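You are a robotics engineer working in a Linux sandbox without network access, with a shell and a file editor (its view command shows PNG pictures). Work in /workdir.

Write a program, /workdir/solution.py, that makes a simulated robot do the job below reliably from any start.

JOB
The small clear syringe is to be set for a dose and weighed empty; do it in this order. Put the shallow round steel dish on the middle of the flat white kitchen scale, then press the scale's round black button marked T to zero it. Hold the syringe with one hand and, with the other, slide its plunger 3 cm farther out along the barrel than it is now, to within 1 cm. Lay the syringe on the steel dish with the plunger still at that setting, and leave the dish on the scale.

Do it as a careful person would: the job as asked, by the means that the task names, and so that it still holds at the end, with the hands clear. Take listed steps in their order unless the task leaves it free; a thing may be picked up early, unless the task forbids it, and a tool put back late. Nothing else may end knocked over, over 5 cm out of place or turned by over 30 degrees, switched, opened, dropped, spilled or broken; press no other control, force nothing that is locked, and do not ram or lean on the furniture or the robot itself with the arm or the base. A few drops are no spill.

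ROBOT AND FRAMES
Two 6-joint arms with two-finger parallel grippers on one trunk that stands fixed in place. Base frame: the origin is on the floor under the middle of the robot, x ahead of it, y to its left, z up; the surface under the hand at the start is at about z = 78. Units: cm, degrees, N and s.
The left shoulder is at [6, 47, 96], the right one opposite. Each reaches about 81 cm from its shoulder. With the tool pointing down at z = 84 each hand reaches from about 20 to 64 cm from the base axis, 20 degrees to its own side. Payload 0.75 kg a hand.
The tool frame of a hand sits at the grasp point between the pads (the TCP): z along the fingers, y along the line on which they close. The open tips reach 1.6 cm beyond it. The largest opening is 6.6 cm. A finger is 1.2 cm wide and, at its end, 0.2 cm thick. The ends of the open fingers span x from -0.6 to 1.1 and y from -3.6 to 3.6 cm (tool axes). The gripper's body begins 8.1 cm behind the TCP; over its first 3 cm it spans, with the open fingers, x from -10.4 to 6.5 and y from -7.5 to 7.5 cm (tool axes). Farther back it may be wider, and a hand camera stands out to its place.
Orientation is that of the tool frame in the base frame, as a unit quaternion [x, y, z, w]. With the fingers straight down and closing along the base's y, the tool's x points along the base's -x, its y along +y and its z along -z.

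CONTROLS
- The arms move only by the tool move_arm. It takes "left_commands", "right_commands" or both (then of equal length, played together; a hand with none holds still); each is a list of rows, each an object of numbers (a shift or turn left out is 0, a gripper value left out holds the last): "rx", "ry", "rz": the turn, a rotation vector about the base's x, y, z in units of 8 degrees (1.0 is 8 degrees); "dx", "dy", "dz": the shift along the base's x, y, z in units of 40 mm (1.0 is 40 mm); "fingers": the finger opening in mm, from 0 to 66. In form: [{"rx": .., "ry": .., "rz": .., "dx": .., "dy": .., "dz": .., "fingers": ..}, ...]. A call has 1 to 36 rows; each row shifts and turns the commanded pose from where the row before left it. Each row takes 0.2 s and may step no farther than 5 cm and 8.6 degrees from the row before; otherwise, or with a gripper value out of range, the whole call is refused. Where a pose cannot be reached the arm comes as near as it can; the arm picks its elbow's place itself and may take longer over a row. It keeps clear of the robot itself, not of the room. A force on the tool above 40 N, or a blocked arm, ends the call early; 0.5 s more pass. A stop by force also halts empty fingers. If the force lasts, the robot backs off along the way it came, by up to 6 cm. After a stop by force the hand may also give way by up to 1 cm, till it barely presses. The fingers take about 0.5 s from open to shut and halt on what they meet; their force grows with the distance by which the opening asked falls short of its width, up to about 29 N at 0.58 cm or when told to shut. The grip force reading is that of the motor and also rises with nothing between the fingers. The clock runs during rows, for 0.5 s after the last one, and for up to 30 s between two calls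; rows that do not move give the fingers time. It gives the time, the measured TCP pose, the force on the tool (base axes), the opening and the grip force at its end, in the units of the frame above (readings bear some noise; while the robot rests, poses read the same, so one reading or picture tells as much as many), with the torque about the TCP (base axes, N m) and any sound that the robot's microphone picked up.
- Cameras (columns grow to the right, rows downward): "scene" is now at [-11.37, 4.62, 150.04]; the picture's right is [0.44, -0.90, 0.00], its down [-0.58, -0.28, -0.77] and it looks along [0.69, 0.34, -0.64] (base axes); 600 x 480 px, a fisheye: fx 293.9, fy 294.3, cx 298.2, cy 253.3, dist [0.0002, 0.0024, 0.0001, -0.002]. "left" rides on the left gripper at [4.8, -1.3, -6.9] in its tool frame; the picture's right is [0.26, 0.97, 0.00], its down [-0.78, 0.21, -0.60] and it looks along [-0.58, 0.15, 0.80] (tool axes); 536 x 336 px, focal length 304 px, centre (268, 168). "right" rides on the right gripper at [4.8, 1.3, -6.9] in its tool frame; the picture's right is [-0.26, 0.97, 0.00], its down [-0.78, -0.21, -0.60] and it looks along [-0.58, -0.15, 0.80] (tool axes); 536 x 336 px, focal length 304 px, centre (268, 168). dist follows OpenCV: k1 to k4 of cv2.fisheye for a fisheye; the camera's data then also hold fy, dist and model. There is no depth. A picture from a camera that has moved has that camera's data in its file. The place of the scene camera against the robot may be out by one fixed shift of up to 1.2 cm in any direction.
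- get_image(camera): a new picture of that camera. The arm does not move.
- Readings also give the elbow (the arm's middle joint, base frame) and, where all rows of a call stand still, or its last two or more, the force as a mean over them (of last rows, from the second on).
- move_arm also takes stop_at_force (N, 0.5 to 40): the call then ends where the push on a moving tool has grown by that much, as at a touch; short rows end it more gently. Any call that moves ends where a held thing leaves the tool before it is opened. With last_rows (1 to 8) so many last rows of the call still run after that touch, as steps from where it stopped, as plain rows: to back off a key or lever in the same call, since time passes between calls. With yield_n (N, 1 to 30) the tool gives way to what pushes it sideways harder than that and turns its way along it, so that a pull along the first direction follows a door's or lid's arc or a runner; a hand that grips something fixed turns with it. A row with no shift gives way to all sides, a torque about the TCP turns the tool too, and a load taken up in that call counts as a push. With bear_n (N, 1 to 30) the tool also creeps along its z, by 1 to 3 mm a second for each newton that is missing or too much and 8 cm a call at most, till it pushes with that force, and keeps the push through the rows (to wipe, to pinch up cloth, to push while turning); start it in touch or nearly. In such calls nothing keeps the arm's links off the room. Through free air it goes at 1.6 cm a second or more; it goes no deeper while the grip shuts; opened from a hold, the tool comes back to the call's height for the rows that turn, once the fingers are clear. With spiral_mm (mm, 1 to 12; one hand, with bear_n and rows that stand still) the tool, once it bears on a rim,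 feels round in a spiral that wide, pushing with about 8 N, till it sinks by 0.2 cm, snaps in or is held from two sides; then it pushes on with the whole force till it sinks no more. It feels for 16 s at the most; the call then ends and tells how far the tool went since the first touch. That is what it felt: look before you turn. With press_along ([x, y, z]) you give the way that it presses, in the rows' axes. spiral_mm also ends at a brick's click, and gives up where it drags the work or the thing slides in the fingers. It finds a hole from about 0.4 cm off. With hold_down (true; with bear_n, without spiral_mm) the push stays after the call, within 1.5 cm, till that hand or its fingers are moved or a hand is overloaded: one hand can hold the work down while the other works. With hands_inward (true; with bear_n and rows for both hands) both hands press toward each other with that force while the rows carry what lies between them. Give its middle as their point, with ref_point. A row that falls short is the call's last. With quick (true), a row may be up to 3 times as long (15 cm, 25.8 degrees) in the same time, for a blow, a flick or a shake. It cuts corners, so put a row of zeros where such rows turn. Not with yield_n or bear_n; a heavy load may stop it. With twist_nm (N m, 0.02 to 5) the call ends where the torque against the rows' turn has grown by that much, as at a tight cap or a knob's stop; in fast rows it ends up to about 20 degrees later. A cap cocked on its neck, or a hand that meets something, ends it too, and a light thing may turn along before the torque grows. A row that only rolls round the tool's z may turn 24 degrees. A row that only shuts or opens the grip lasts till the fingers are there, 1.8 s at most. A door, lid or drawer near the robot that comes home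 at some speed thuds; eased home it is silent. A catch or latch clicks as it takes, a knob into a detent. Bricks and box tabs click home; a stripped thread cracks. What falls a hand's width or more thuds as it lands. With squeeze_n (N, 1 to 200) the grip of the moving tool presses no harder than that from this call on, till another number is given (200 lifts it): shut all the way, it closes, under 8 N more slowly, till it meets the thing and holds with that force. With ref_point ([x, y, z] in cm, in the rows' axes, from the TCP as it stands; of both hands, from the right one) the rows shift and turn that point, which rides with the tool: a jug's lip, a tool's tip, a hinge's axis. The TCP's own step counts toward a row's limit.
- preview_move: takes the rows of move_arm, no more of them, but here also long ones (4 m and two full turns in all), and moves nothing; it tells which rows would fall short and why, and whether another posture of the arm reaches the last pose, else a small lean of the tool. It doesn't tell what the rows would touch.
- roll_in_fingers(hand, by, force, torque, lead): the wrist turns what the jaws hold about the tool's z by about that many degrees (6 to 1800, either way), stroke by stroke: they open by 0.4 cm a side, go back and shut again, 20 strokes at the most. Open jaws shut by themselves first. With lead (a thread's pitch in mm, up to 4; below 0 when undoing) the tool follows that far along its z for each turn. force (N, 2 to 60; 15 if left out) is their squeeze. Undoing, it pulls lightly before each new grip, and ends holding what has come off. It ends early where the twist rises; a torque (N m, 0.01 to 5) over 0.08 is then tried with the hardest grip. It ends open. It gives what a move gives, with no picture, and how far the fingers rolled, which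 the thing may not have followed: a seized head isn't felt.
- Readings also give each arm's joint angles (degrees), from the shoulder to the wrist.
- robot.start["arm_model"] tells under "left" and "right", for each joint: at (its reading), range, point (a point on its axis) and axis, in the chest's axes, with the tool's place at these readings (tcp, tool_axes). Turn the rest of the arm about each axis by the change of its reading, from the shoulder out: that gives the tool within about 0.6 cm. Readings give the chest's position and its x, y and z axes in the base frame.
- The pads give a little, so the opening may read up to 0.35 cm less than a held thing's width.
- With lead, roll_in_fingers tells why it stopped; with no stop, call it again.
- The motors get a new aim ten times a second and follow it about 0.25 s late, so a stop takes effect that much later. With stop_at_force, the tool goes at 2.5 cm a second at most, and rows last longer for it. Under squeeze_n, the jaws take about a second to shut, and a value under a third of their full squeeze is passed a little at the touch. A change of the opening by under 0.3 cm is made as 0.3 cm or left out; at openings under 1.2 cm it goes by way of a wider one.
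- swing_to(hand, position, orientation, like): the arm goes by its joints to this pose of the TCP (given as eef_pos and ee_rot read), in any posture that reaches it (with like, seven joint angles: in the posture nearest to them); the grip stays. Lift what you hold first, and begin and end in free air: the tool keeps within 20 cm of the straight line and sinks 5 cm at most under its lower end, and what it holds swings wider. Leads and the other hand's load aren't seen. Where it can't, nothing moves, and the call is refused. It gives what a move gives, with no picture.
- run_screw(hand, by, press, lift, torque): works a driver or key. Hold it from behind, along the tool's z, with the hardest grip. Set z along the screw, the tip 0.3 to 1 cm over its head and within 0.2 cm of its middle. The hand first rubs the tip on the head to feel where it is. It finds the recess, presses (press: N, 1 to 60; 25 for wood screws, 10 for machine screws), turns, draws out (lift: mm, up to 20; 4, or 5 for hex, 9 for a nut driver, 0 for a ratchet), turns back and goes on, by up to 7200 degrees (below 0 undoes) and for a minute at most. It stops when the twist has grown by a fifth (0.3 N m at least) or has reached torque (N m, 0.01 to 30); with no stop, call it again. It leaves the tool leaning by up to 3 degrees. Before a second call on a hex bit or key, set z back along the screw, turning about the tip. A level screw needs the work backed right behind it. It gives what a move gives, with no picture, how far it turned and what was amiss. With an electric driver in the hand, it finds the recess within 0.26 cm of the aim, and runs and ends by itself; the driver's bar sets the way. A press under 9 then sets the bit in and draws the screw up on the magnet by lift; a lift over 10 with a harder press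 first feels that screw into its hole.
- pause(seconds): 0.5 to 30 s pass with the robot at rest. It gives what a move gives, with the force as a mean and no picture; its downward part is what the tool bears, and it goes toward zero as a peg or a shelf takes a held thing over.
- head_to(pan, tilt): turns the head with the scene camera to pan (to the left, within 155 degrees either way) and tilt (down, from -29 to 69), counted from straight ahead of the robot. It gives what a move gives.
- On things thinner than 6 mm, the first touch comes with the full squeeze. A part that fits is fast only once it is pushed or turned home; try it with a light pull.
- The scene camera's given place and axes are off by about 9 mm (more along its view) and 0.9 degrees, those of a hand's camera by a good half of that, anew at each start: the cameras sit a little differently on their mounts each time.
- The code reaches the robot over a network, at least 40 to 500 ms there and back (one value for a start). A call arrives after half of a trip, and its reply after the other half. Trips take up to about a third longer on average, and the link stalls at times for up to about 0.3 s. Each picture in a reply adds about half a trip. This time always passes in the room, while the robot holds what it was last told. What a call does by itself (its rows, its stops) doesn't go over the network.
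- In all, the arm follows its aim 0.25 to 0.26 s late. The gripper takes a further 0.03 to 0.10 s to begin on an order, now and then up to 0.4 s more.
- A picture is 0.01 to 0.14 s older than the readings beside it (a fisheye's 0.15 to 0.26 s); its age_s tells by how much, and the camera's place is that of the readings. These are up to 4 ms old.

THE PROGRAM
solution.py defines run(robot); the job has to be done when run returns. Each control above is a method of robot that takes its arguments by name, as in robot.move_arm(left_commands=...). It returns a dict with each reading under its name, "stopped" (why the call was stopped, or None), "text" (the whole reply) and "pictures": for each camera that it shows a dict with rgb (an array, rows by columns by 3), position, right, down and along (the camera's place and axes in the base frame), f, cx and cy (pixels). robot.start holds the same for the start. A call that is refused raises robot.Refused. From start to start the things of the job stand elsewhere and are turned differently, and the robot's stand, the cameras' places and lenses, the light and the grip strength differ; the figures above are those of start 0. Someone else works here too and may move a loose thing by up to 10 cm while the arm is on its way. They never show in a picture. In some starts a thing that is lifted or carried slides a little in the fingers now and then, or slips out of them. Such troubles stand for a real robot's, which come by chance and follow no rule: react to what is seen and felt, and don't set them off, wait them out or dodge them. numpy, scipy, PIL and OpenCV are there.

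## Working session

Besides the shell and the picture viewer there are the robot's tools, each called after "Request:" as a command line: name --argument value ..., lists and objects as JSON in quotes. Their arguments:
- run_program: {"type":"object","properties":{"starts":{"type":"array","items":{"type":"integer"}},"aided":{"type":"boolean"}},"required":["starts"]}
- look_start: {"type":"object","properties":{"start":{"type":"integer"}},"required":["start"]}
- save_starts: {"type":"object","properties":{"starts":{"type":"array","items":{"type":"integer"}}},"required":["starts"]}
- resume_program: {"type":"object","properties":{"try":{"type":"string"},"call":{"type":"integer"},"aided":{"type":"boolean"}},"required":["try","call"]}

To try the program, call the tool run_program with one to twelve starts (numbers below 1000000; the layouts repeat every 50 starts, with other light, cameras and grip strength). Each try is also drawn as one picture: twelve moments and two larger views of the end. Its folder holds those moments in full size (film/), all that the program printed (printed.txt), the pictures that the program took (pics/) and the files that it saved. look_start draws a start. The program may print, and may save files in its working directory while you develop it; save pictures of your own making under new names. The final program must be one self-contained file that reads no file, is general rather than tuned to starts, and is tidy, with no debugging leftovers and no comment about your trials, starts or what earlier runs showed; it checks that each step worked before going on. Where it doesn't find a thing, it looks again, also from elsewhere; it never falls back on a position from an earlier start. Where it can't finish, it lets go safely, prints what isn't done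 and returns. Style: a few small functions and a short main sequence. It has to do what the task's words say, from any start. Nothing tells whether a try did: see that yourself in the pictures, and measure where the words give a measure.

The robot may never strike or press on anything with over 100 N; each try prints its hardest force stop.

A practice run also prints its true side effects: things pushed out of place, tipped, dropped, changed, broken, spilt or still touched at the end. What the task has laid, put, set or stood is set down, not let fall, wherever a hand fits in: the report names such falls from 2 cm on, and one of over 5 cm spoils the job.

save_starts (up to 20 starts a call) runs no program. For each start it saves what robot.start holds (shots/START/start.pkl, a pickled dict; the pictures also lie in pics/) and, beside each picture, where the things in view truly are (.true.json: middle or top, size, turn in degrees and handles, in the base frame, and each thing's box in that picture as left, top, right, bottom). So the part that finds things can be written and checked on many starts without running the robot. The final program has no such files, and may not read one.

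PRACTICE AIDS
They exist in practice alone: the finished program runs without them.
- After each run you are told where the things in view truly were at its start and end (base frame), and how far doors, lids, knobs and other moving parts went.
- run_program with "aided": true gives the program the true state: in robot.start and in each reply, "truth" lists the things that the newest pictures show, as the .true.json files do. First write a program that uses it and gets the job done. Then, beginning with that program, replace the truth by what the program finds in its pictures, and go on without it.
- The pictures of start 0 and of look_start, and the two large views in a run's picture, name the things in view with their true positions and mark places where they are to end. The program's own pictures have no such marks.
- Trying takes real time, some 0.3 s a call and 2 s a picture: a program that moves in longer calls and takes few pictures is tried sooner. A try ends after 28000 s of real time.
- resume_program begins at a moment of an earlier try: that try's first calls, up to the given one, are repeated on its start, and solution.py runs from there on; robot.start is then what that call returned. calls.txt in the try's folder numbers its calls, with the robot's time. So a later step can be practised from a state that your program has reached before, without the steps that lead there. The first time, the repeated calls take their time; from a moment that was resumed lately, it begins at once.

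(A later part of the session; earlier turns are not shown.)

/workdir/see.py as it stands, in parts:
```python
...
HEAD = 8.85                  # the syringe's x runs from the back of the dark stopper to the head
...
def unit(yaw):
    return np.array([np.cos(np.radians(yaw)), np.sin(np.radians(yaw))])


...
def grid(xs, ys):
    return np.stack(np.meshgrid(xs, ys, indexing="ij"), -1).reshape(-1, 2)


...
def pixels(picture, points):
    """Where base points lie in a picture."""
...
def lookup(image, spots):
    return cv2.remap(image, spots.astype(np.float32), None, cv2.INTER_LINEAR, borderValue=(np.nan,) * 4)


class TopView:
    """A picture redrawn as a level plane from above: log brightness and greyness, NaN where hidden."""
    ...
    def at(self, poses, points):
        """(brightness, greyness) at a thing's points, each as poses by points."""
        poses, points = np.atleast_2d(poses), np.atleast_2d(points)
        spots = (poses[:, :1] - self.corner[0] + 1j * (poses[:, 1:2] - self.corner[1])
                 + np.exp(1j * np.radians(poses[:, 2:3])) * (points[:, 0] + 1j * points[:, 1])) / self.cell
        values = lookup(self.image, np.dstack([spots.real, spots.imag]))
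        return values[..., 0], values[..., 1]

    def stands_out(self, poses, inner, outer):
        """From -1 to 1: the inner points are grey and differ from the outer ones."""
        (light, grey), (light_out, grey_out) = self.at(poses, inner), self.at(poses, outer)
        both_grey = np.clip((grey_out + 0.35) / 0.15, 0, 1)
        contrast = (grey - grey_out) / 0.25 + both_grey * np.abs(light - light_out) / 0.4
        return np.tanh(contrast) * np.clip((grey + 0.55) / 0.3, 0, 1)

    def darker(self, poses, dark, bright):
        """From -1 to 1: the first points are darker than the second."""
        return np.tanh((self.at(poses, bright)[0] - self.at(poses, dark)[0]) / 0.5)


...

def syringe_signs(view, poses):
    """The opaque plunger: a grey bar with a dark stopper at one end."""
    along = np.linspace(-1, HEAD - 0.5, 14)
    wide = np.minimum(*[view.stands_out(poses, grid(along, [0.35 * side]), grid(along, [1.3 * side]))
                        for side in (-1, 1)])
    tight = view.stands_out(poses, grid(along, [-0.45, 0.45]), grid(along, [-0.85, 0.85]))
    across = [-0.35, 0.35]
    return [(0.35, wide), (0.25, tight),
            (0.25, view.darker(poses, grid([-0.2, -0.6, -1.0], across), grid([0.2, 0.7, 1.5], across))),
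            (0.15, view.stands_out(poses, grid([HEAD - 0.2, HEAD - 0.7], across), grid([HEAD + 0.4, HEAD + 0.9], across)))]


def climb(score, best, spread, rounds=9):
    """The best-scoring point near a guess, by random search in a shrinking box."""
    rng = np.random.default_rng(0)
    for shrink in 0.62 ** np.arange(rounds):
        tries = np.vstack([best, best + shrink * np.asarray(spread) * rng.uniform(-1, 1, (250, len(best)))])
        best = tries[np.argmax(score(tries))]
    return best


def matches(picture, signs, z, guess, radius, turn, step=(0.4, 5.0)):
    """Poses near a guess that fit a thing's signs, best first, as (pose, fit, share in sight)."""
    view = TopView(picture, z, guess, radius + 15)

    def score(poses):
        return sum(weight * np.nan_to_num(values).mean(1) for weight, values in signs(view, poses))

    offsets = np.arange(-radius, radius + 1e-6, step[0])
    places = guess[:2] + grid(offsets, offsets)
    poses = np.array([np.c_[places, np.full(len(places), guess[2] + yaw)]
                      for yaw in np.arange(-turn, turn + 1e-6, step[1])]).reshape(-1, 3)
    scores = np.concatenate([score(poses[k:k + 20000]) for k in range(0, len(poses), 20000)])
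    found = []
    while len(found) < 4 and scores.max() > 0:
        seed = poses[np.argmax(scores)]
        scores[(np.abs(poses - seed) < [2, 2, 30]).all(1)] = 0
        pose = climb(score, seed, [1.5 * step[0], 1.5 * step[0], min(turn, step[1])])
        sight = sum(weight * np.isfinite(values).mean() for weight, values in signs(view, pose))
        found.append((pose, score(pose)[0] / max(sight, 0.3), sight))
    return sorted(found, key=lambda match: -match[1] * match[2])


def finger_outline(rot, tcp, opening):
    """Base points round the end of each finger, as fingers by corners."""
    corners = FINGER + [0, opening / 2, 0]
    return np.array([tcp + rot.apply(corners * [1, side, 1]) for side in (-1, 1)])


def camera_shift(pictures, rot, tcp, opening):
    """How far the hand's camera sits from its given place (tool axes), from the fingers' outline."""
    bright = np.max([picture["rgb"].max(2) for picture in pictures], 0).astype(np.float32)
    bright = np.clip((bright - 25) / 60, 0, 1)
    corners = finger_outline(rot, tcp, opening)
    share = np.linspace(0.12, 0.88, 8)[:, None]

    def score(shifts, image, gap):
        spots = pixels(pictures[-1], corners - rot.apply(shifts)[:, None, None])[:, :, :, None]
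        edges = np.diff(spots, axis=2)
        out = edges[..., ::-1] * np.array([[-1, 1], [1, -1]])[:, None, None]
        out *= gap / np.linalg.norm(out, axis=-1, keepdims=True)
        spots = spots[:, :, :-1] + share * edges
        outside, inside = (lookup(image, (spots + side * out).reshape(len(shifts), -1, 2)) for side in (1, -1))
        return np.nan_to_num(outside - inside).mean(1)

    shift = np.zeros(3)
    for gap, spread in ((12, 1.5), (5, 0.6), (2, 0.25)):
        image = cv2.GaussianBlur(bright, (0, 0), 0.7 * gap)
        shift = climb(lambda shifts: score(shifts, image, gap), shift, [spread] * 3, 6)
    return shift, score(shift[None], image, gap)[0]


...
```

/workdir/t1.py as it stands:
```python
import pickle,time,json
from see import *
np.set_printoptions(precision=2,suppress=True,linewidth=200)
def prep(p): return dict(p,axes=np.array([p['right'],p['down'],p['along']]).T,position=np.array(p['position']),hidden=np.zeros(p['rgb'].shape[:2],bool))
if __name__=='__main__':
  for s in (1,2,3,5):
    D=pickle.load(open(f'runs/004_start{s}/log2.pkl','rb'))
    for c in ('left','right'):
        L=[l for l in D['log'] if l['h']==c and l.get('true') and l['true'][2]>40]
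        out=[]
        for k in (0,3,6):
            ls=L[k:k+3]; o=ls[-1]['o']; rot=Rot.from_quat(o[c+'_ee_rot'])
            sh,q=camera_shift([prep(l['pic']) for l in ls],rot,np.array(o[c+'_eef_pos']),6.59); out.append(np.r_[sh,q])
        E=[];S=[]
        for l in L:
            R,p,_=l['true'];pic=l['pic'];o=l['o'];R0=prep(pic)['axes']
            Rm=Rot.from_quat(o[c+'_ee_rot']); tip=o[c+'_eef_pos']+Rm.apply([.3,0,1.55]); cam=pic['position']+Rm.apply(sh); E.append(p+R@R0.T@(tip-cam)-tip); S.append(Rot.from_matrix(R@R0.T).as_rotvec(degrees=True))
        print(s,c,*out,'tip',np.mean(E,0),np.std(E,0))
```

```bash
cd /workdir; python3 - <<'E'
s=open('see.py').read()
a=s.index('def climb'); b=s.index('def matches')
s=s[:a]+'''def climb(score, guess, spread):
    """The best-scoring point near a guess, by sampling again and again round the best tries."""
    rng = np.random.default_rng(0)
    tries = np.vstack([guess, guess + np.asarray(spread) * rng.uniform(-1, 1, (300, len(guess)))])
    for _ in range(10):
        best = tries[np.argsort(score(tries))[-30:]]
        tries = np.vstack([best, rng.multivariate_normal(best.mean(0), 2 * np.cov(best.T), 200)])
    return best[-1]


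'''+s[b:]
s=s.replace("shift, [spread] * 3, 6)","shift, [spread] * 3)")
open('see.py','w').write(s)
E
python3 t1.py | sed -n 4p
cat > t2.py <<'E'
from t1 import *
import sys
def ang(a): return (a+180)%360-180
for s in range(0,40):
    d=pickle.load(open(f'shots/{s}/start.pkl','rb')); p=prep(d['pictures']['scene'])
    T={t['name']:t for c in ('scene','left','right') for t in json.load(open(f'shots/{s}/pics/000_{c}.true.json'))['things']}
    if 'syringe' not in T: continue
    t=T['syringe']; sy=np.r_[t['centre'][:2]-1.4*unit(t['yaw']),t['yaw']]
    out=[s];t0=time.time()
    for sg,z,tr,turn,step in ((scale_signs,79.8,np.r_[T['kitchen scale']['centre'][:2],90],180,(1.5,10)),(dish_signs,80.35,np.r_[T['screw dish']['centre'][:2],0],0,(.5,5)),(syringe_signs,78.85,sy,180,(.6,7.5))):
        m=matches(p,sg,z,np.array([42,0.,0]),32,turn,step)
        good=[k for k,x in enumerate(m) if np.linalg.norm(x[0][:2]-tr[:2])<4]
        if good: e=m[good[0]][0]-tr; e[2]=ang(e[2]); out+=['|',good[0],e.round(1),round(m[good[0]][1],2)]
        else: out+=['| MISS']
        bad=[x for x in m if np.linalg.norm(x[0][:2]-tr[:2])>=4]
        if bad: out+=['next',round(bad[0][1],2)]+([bad[0][0].round()] if not good or good[0] else [])
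    print(*out,round(time.time()-t0))
E
python3 t2.py
```

```text
2 right [-0.91 -0.21  1.23  0.6 ] [-0.85 -0.2   1.3   0.54] [-0.88 -0.2   1.35  0.6 ] tip [ 0.21 -0.48  0.1 ] [0.12 0.05 0.09]
0 | 0 [-0.9 -0.9 -1.1] 0.85 next 0.7 | 0 [-1.5 -0.9  0. ] 0.9 next 0.55 | MISS next 0.83 [ 18. -32.   0.] 2
1 | 0 [2.6 0.7 0.8] 0.75 next 0.56 | 0 [ 1.8 -0.5  0. ] 0.75 | MISS next 0.76 [30. -2. -4.] 2
2 | 0 [-0.3  0.  -2.3] 0.89 next 0.54 | 0 [-0.9  0.2  0. ] 0.72 next 0.51 | MISS next 0.8 [ 23. -26.   1.] 2
3 | 0 [ 3.5  0.1 -0.8] 0.84 next 0.47 | 0 [ 2.5 -0.3  0. ] 0.74 next 0.39 | MISS next 0.72 [59. 12.  7.] 2
4 | 0 [ 2.3 -0.9 -1.5] 0.85 next 0.65 | 0 [ 1.6 -0.8  0. ] 0.81 next 0.54 | MISS next 0.76 [ 66. -23.  95.] 2
5 | 0 [ 0.6 -1.   0.3] 0.87 next 0.55 | 0 [ 0.4 -1.1  0. ] 0.78 next 0.42 | MISS next 0.73 [63.  7.  8.] 2
6 | 0 [ 1.4  1.1 -1.8] 0.92 next 0.65 | 0 [0.2 1.4 0. ] 0.9 next 0.59 | MISS next 0.83 [57. -8.  5.] 2
7 | 0 [ 0.7 -0.2 -0. ] 0.85 next 0.5 | 0 [-1.2  0.7  0. ] 0.67 next 0.42 | 0 [ 0.1 -0.3  2.6] 0.71 next 0.68 2
8 | 0 [-0.9  1.2  0.3] 0.91 next 0.65 | 0 [-1.3  1.2  0. ] 0.78 next 0.51 | MISS next 0.82 [ 65. -25. 157.] 1
9 | 0 [-0.1 -0.3 -0. ] 0.84 next 0.57 | 0 [-0.4 -0.8  0. ] 0.87 next 0.51 | MISS next 0.79 [23. -5. -1.] 1
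10 | 0 [1.4 0.7 0.1] 0.92 next 0.51 | 0 [0.8 0.8 0. ] 0.67 next 0.46 | MISS next 0.79 [ 26. -12.  89.] 1
11 | 0 [ 2.4  0.2 -0.4] 0.83 next 0.63 | 0 [ 1.8 -0.7  0. ] 0.81 next 0.55 | MISS next 0.73 [ 74.  -9. -51.] 2
12 | 0 [-1.   2.4  0.4] 0.89 next 0.49 | 0 [-2.5  2.9  0. ] 0.53 next 0.41 | MISS next 0.75 [ 28.   2. -89.] 2
13 | 0 [ 1.1  0.4 -0. ] 0.86 next 0.54 | 0 [1.2 0.1 0. ] 0.64 next 0.5 | MISS next 0.83 [  65.   13. -178.] 2
14 | 0 [2.9 0.9 0.5] 0.83 next 0.55 | 0 [2.3 0.8 0. ] 0.73 next 0.47 | 0 [2.8 0.2 2. ] 0.73 next 0.72 2
15 | 0 [0.9 1.5 0. ] 0.86 next 0.53 | 0 [-0.8  0.5  0. ] 0.57 next 0.46 | 0 [ 0.8  0.9 -1. ] 0.67 next 0.63 2
16 | 0 [ 0.2  1.5 -0. ] 0.89 next 0.59 | 0 [-0.2  1.   0. ] 0.88 next 0.51 | MISS next 0.82 [65.  5. 99.] 2
17 | 0 [ 0.9  1.4 -0.9] 0.88 next 0.5 | 0 [0.7 1.5 0. ] 0.68 next 0.42 | MISS next 0.72 [  51.  -29. -182.] 2
18 | 0 [ 2.7  1.2 -1.4] 0.78 next 0.6 | 0 [2.2 0.1 0. ] 0.77 next 0.49 | MISS next 0.76 [  66.    7. -181.] 2
19 | 0 [ 0.6  0.2 -0.5] 0.89 next 0.61 | 0 [0.1 0.1 0. ] 0.87 next 0.45 | MISS next 0.83 [24. -5. 95.] 2
21 | 0 [0.4 0.8 0.5] 0.83 next 0.65 | 0 [0.  0.7 0. ] 0.81 next 0.58 | MISS next 0.76 [ 66. -14. -46.] 2
22 | 0 [-0.2  2.4 -0.6] 0.85 next 0.61 | 0 [-0.2  2.5  0. ] 0.72 next 0.5 | MISS next 0.74 [ 24. -28.   0.] 2
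23 | 0 [ 1.7 -1.4  0.6] 0.84 next 0.52 | 0 [-0.2 -1.9  0. ] 0.58 next 0.43 | 0 [ 2.6 -2.6 -0.4] 0.77 next 0.74 2
24 | 0 [ 0.9  1.7 -0.8] 0.85 next 0.65 | 0 [0.1 0.5 0. ] 0.91 next 0.58 | MISS next 0.89 [  67.  -21. -171.] 2
25 | 0 [ 0.5 -0.   0.1] 0.85 next 0.63 | 0 [-0.3  0.1  0. ] 0.85 next 0.61 | MISS next 0.79 [ 25.  -9. 100.] 2
26 | 0 [ 2.5  1.5 -0.6] 0.81 next 0.62 | 0 [0.5 1.5 0. ] 0.62 next 0.53 | MISS next 0.71 [ 63. -27.  -3.] 1
27 | 0 [-1.2  0.6 -0.6] 0.86 next 0.6 | 0 [-1.4  0.6  0. ] 0.72 next 0.49 | MISS next 0.86 [  48.  -25. -178.] 2
28 | 0 [1.5 0.6 0.2] 0.87 next 0.65 | 0 [1.4 0.6 0. ] 0.67 next 0.48 | MISS next 0.71 [ 68. -20. 176.] 2
29 | 0 [ 2.5  0.5 -1. ] 0.85 next 0.57 | 0 [1.3 0.3 0. ] 0.75 next 0.5 | MISS next 0.74 [ 44. -31.  -7.] 1
30 | 0 [-0.7  0.3 -0.8] 0.91 next 0.49 | 1 [-0.2  0.3  0. ] 0.55 next 0.65 [ 74. -16.   0.] | MISS next 0.73 [  28.  -30. -180.] 2
31 | 0 [ 2.9  0.7 -0.8] 0.81 next 0.57 | 0 [ 2.1 -0.   0. ] 0.79 | MISS next 0.8 [ 25.  -2. -74.] 2
32 | MISS next 0.62 [ 68. -19. 126.] | 0 [-0.4  0.1  0. ] 0.84 next 0.59 | MISS next 0.75 [ 68.  -9. -97.] 2
33 | 0 [ 0.2  0.8 -1.4] 0.88 next 0.57 | 0 [0.  0.9 0. ] 0.71 next 0.56 | MISS next 0.81 [24. -4. 93.] 1
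34 | 0 [ 1.1  1.5 -0.8] 0.86 next 0.54 | 0 [-0.8  2.2  0. ] 0.69 next 0.48 | MISS next 0.84 [25. -7. 93.] 1
35 | 0 [   1.6   -0.9 -179. ] 0.86 next 0.62 | 0 [ 0.1 -1.7  0. ] 0.66 next 0.51 | MISS next 0.79 [ 27. -12. -98.] 1
36 | 0 [ 2.2 -0.6 -1.3] 0.77 next 0.55 | 0 [ 1.4 -1.3  0. ] 0.83 next 0.46 | MISS next 0.76 [72. 17. 14.] 1
37 | 0 [-0.1  1.4  0. ] 0.84 next 0.64 | 0 [-0.5  1.2  0. ] 0.66 next 0.55 | MISS next 0.8 [ 24. -29.  -0.] 2
38 | 0 [ 0.4  1.5 -0. ] 0.88 next 0.68 | 0 [-0.1  1.1  0. ] 0.76 next 0.51 | 1 [0.5 0.9 1.2] 0.75 next 0.78 [24. -2. 92.] 2
39 | 0 [ 0.8  0.  -1. ] 0.89 next 0.61 | 0 [-0.  -0.4  0. ] 0.9 next 0.59 | MISS next 0.79 [29. -6. -0.] 2
```

```bash
cd /workdir; cat > t3.py <<'E'
from t1 import *
rows=[]
for ss in ((0,1,2,3),(6,9,12,24)):
  a=[];b=[]
  for s in ss:
    d=pickle.load(open(f'shots/{s}/start.pkl','rb')); p=prep(d['pictures']['scene'])
    v=TopView(p,78.85,np.array([44,-8.]),32); x,y=np.meshgrid(12+np.arange(320)*.2,-40+np.arange(320)*.2)
    rgb=lookup(p['rgb'].astype('f'),pixels(p,np.dstack([x,y,0*x+78.85])))[...,::-1]
    g=np.clip((v.image[...,1]+1)/1.2,0,1)*255
    f=lambda im: cv2.resize(np.nan_to_num(im).astype('uint8').swapaxes(0,1)[::-1,::-1],None,fx=1.25,fy=1.25)
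    a.append(f(rgb));b.append(f(np.dstack([g]*3)))
  rows+=[np.hstack(a),np.hstack(b)]
cv2.imwrite('v/a.png',np.vstack(rows[:2]+rows[3:]))
E
python3 t3.py
```

```text
(no output)
```

View /workdir/v/a.png

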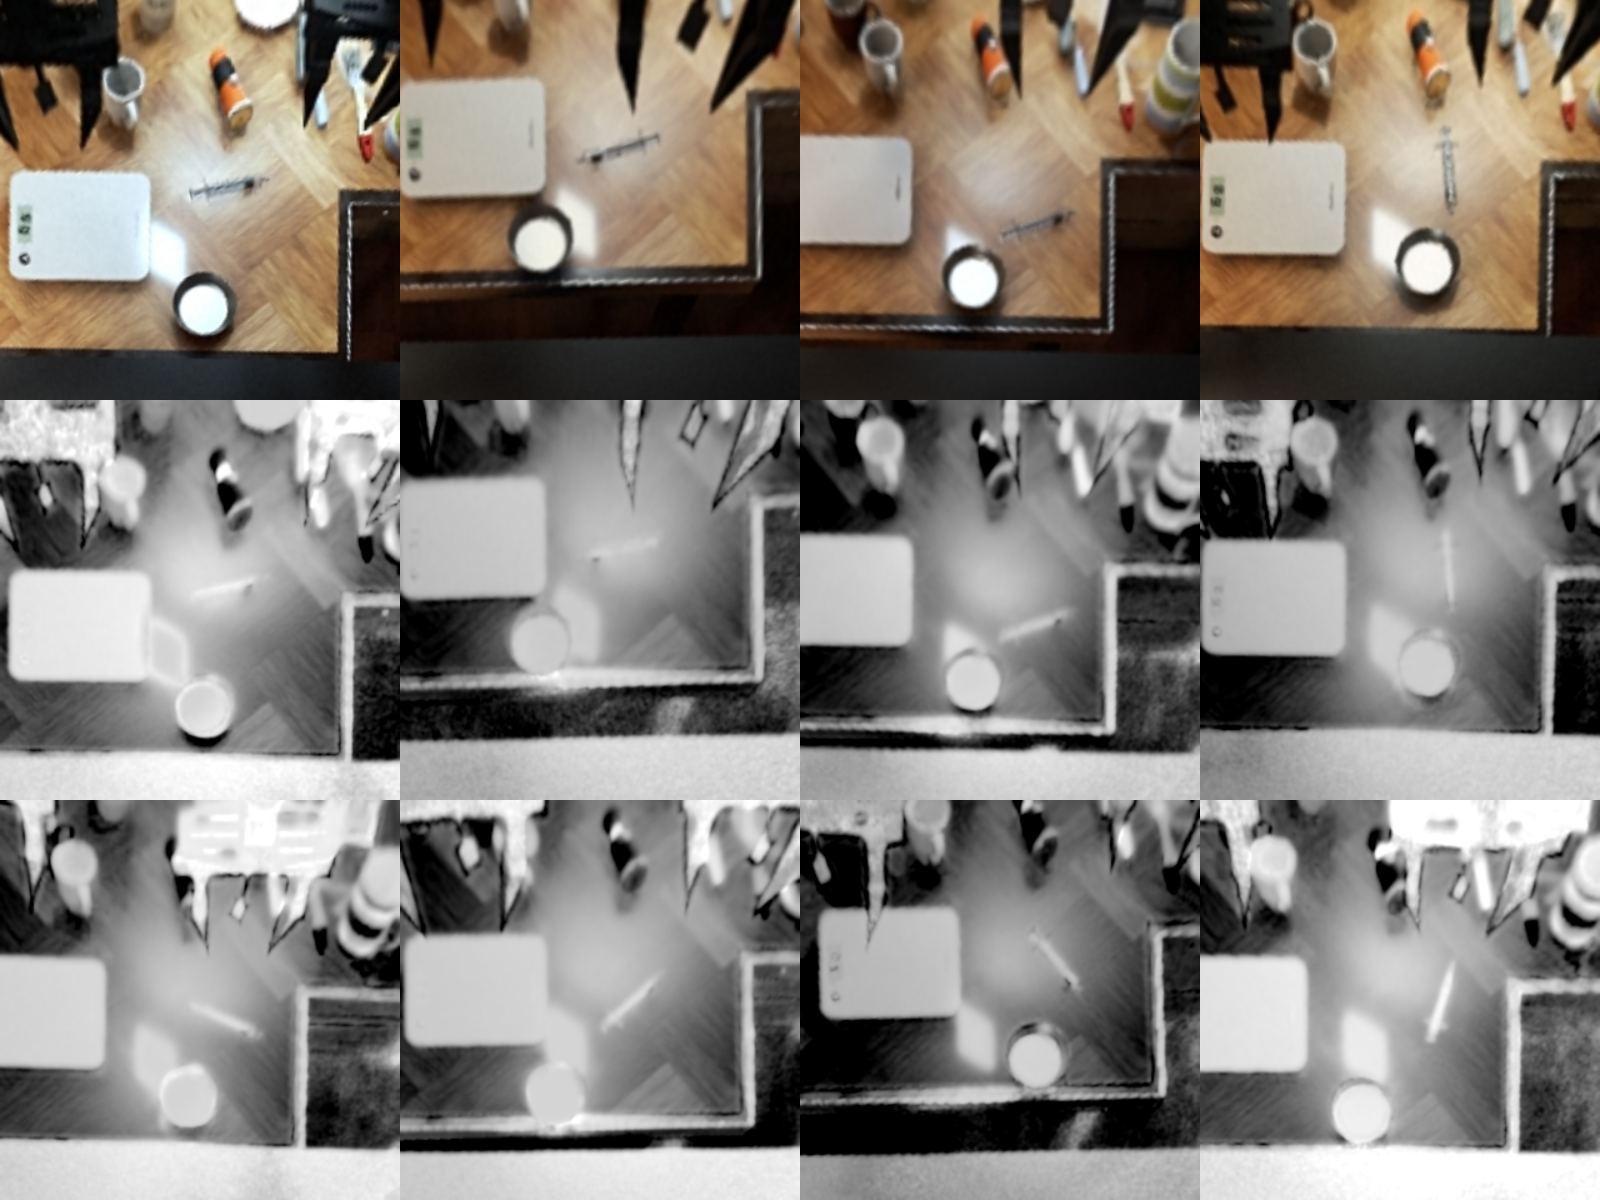

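```bash
cd /workdir; python3 - <<'E'
s=open('see.py').read()
a=s.index('def syringe_signs'); b=s.index('def climb')
s=s[:a]+'''def bar_signs(view, poses):
    """The syringe as the far scene camera shows it: a dim grey bar, about its middle, on plain bench."""
    along = np.linspace(-4.5, 4.5, 10)
    light, grey = view.at(poses, grid(along, [0]))
    dim, greyer, plain = [], [], []
    for side in (-1, 1):
        near, far = view.at(poses, grid(along, [1.5 * side])), view.at(poses, grid(along, [2.8 * side]))
        dim.append(np.tanh((near[0] - light) / 0.2))
        greyer.append(np.tanh((grey - near[1]) / 0.12))
        plain.append(np.exp(-((near[0] - far[0]) / 0.25) ** 2) * (far[0] > -1.6) * (light > -2))
    plain = np.minimum(*plain)
    return [(0.5, np.minimum(*dim) * plain), (0.5, np.minimum(*greyer) * plain)]


def syringe_signs(view, poses):
    """The opaque plunger: an even grey bar with a dark stopper at one end."""
    along, across = np.linspace(0.4, HEAD - 0.5, 12), [-0.35, 0.35]
    rod = np.fmax(*[view.at(poses, grid(along, [y]))[0] for y in across])
    even = np.exp(-((rod - np.roll(rod, 1, axis=1)) / 0.5) ** 2) * np.clip((rod + 1.9) / 0.4, 0, 1)
    even[np.isnan(even) & np.isfinite(rod)] = 1

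    def flanks(inner, outer):
        return even * np.minimum(*[view.stands_out(poses, grid(along, [inner * side]), grid(along, [outer * side]))
                                   for side in (-1, 1)])

    stopper = grid([-0.2, -0.6, -1.0], across)
    return [(0.3, flanks(0.35, 1.3)), (0.25, flanks(0.45, 0.85)),
            (0.2, view.darker(poses, stopper, grid([0.2, 0.7, 1.5], across))),
            (0.1, view.stands_out(poses, stopper, stopper * [1, 3.7])),
            (0.15, view.stands_out(poses, grid([HEAD - 0.2, HEAD - 0.7], across), grid([HEAD + 0.4, HEAD + 0.9], across)))]


'''+s[b:]
s=s.replace('''def camera_shift''','''def finger_mask(picture, rot, tcp, opening):
    """The pixels that the hand's own fingers cover."""
    mask = np.zeros(picture["rgb"].shape[:2], np.uint8)
    for side_end, tip, tip_end, back in pixels(picture, finger_outline(rot, tcp, opening)):
        outline = np.int32([tip + 9 * (side_end - tip), tip, tip_end, tip_end + 9 * (back - tip_end)])
        cv2.fillPoly(mask, [outline], 1)
    return cv2.dilate(mask, np.ones((7, 7))) > 0


def camera_shift''')
open('see.py','w').write(s)
E
cat > t2.py <<'E'
from t1 import *
def ang(a): return (a+180)%360-180
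for s in range(0,40):
    d=pickle.load(open(f'shots/{s}/start.pkl','rb')); p=prep(d['pictures']['scene'])
    T={t['name']:t for c in ('scene','left','right') for t in json.load(open(f'shots/{s}/pics/000_{c}.true.json'))['things']}
    if 'syringe' not in T: continue
    t=T['syringe']; tr=np.r_[t['centre'][:2]+2.3*unit(t['yaw']),t['yaw']]
    m=matches(p,bar_signs,78.85,np.array([42,0.,0]),32,90,(.5,7.5)); out=[s]
    good=[k for k,x in enumerate(m) if np.linalg.norm(x[0][:2]-tr[:2])<5]
    if good: e=m[good[0]][0]-tr; e[2]=ang(2*e[2])/2; out+=[good[0],e.round(),round(m[good[0]][1],2)]
    else: out+=['MISS']
    bad=[x for x in m if np.linalg.norm(x[0][:2]-tr[:2])>=5]
    if bad: out+=[round(bad[0][1],2)]+([bad[0][0].round()] if not good or good[0] else [])
    print(*out,end=' | ')
E
python3 t2.py; cat > t4.py <<'E'
from t1 import *
def ang(a): return (a+180)%360-180
def cases():
    SP=pickle.load(open('startposes.pkl','rb'));MT=pickle.load(open('mounts.pkl','rb'))
    for s in (1,2,3,5):
        D=pickle.load(open(f'runs/004_start{s}/log2.pkl','rb')); T={t['name']:t for t in D['truth']}
        for c in ('left','right'):
            L=[l for l in D['log'] if l['h']==c and l.get('true') and l['true'][2]>25]
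            o=L[3]['o']; sh,q=camera_shift([prep(l['pic']) for l in L[:4]],Rot.from_quat(o[c+'_ee_rot']),np.array(o[c+'_eef_pos']),6.59)
            for k,l in enumerate(L):
                o=l['o'];rot=Rot.from_quat(o[c+'_ee_rot']);p=prep(l['pic']);p['position']=p['position']+rot.apply(sh)
                p['hidden']=finger_mask(p,rot,np.array(o[c+'_eef_pos']),6.59);p['axes'],p['position']=l['true'][:2]
                yield (s,c,k),p,T
if __name__=='__main__':
  R={}
  for name,p,T in cases():
    t=T['syringe']
    for n,sg,z,tr,turn,step in (('syr',syringe_signs,78.85,np.r_[t['centre'][:2]-1.4*unit(t['yaw']),t['yaw']],180,(.45,6)),('dish',dish_signs,80.35,np.r_[T['screw dish']['centre'][:2],0],0,(.3,5)),('scale',scale_signs,79.8,np.r_[T['kitchen scale']['centre'][:2],90],180,(1,10))):
        v=TopView(p,z,tr,15); sight=sum(w*np.isfinite(x).mean() for w,x in sg(v,tr))
        if sight<.4 or np.linalg.norm(p['position']-[*tr[:2],z])>32: continue
        m=matches(p,sg,z,tr+[1.3,-1.1,17],7,turn,step); e=m[0][0]-tr; e[2]=ang(e[2])*(turn>0)
        bad=[x[1]*x[2] for x in m if np.linalg.norm(x[0][:2]-tr[:2])>=3]
        R.setdefault(n,[]).append([*e,m[0][1],m[0][2],max(bad+[0])])
        if np.linalg.norm(e[:2])>.45 or m[0][1]<.55: print(name,n,e,np.array(m[0][1:]),round(sight,2))
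  for n,r in R.items(): print(n,len(r),'\n',np.percentile(r,[0,10,50,90,100],axis=0))
E
echo; time python3 t4.py
```

```text
0 0 [-1. -0. -1.] 0.68 | 1 0 [ 4. -2.  3.] 0.65 | 2 0 [-1. -0. -3.] 0.57 | 3 0 [ 1. -1. -1.] 0.62 | 4 MISS 0.37 [ 70. -19. -84.] | 5 0 [ 0. -2.  5.] 0.42 0.19 | 6 0 [ 1.  2. -2.] 0.65 | 7 0 [ 1. -0.  1.] 0.43 | 8 0 [ 1. -1.  4.] 0.47 0.37 | 9 0 [ 0. -1. -1.] 0.56 0.24 | 10 0 [1. 1. 1.] 0.61 0.41 | 11 0 [ 3. -1.  2.] 0.64 0.56 | 12 0 [-0.  3.  0.] 0.52 | 13 0 [ 3. -2.  1.] 0.54 0.47 | 14 0 [ 4. -0.  2.] 0.83 | 15 0 [ 1.  1. -2.] 0.45 | 16 0 [0. 0. 4.] 0.65 | 17 0 [0. 1. 7.] 0.39 | 18 0 [ 3. -1.  2.] 0.63 | 19 0 [ 3. -0.  0.] 0.69 | 21 0 [1. 1. 0.] 0.38 | 22 0 [ 0.  2. -0.] 0.54 | 23 MISS 0.46 [ 45. -25. -14.] | 24 0 [ 3. -1.  2.] 0.58 | 25 0 [ 2.  1. -3.] 0.46 0.36 | 26 0 [ 3.  0. -1.] 0.45 | 27 2 [-4.  1.  3.] 0.41 0.48 [ 71. -14. -91.] | 28 0 [2. 0. 2.] 0.55 | 29 0 [ 2. -1.  2.] 0.43 | 30 0 [ 1.  2. -2.] 0.52 | 31 0 [ 4. -1.  2.] 0.73 | 32 0 [-0.  0.  1.] 0.35 | 33 0 [ 3.  1. -1.] 0.59 | 34 0 [1. 2. 3.] 0.38 | 35 0 [ 3. -2.  1.] 0.39 | 36 MISS 0.27 [46. 20. -0.] | 37 0 [-1.  2. -1.] 0.5 | 38 0 [ 2. -1.  3.] 0.49 | 39 0 [ 1. -1.  2.] 0.66 | 
(1, 'left', 2) syr [ 0.22 -0.49 -0.48] [0.88 1.  ] 1.0
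(1, 'left', 4) syr [  -0.65    1.24 -134.6 ] [0.43 1.  ] 0.48
(1, 'left', 11) dish [0.16 0.43 0.  ] [0.73 0.6 ] 0.6
(1, 'left', 14) syr [   2.18   -8.38 -175.99] [0.8  0.67] 0.49
(1, 'left', 15) syr [   2.14   -8.38 -176.61] [0.81 0.64] 0.47
(1, 'right', 14) scale [-3.2  -2.36 87.03] [0.55 0.86] 0.46
(2, 'left', 2) dish [0.15 0.07 0.  ] [0.53 0.78] 0.78
(2, 'left', 3) dish [ 0.09 -0.01  0.  ] [0.53 0.78] 0.78
(3, 'left', 3) syr [ -6.59   2.94 -26.75] [0.48 1.  ] 0.42
(3, 'left', 4) syr [ 0.58  0.15 -1.61] [0.88 0.54] 0.45
(3, 'left', 5) syr [ 0.49 -0.16 -0.75] [0.8  0.76] 0.56
(3, 'left', 6) syr [ 0.65 -0.1  -1.73] [0.72 0.85] 0.69
(3, 'left', 8) syr [ 0.66 -0.21  1.68] [0.84 1.  ] 1.0
(3, 'right', 1) syr [ 2.58  0.55 -4.06] [0.57 0.97] 0.65
(3, 'right', 7) syr [ 1.02  0.11 -2.21] [0.69 0.98] 0.7
(3, 'right', 15) syr [  5.14   0.11 175.59] [0.62 0.82] 0.48
(5, 'left', 3) syr [-0.44  0.31  0.96] [0.78 1.  ] 0.9
(5, 'left', 5) syr [-1.02 -0.06  0.84] [0.68 0.58] 0.4
(5, 'right', 4) syr [ 0.24 -0.38 -1.46] [0.92 0.53] 0.53
(5, 'right', 6) dish [ 0.32 -1.16  0.  ] [0.56 0.65] 0.67
syr 52 
 [[  -6.59   -8.38 -176.61    0.43    0.44    0.  ]
 [  -0.21   -0.37   -4.02    0.7     0.6     0.45]
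 [   0.06   -0.02   -0.69    0.92    1.      0.72]
 [   0.66    0.19    1.68    0.96    1.      0.85]
 [   5.14    2.94  175.59    0.98    1.      0.89]]
dish 57 
 [[-0.26 -1.16  0.    0.53  0.46  0.  ]
 [-0.15 -0.14  0.    0.67  0.52  0.  ]
 [ 0.01  0.03  0.    0.76  0.67  0.21]
 [ 0.23  0.14  0.    0.9   0.96  0.31]
 [ 0.32  0.44  0.    0.95  1.    0.33]]
scale 10 
 [[-3.2  -2.36 -1.79  0.55  0.47  0.  ]
 [-0.42 -0.41 -1.72  0.85  0.51  0.  ]
 [-0.03 -0.12 -0.92  0.96  0.71  0.39]
 [ 0.02 -0.03  9.15  0.97  0.84  0.48]
 [ 0.15  0.05 87.03  0.97  0.86  0.55]]
real	0m26.931s
user	0m27.544s
sys	0m2.332s
```

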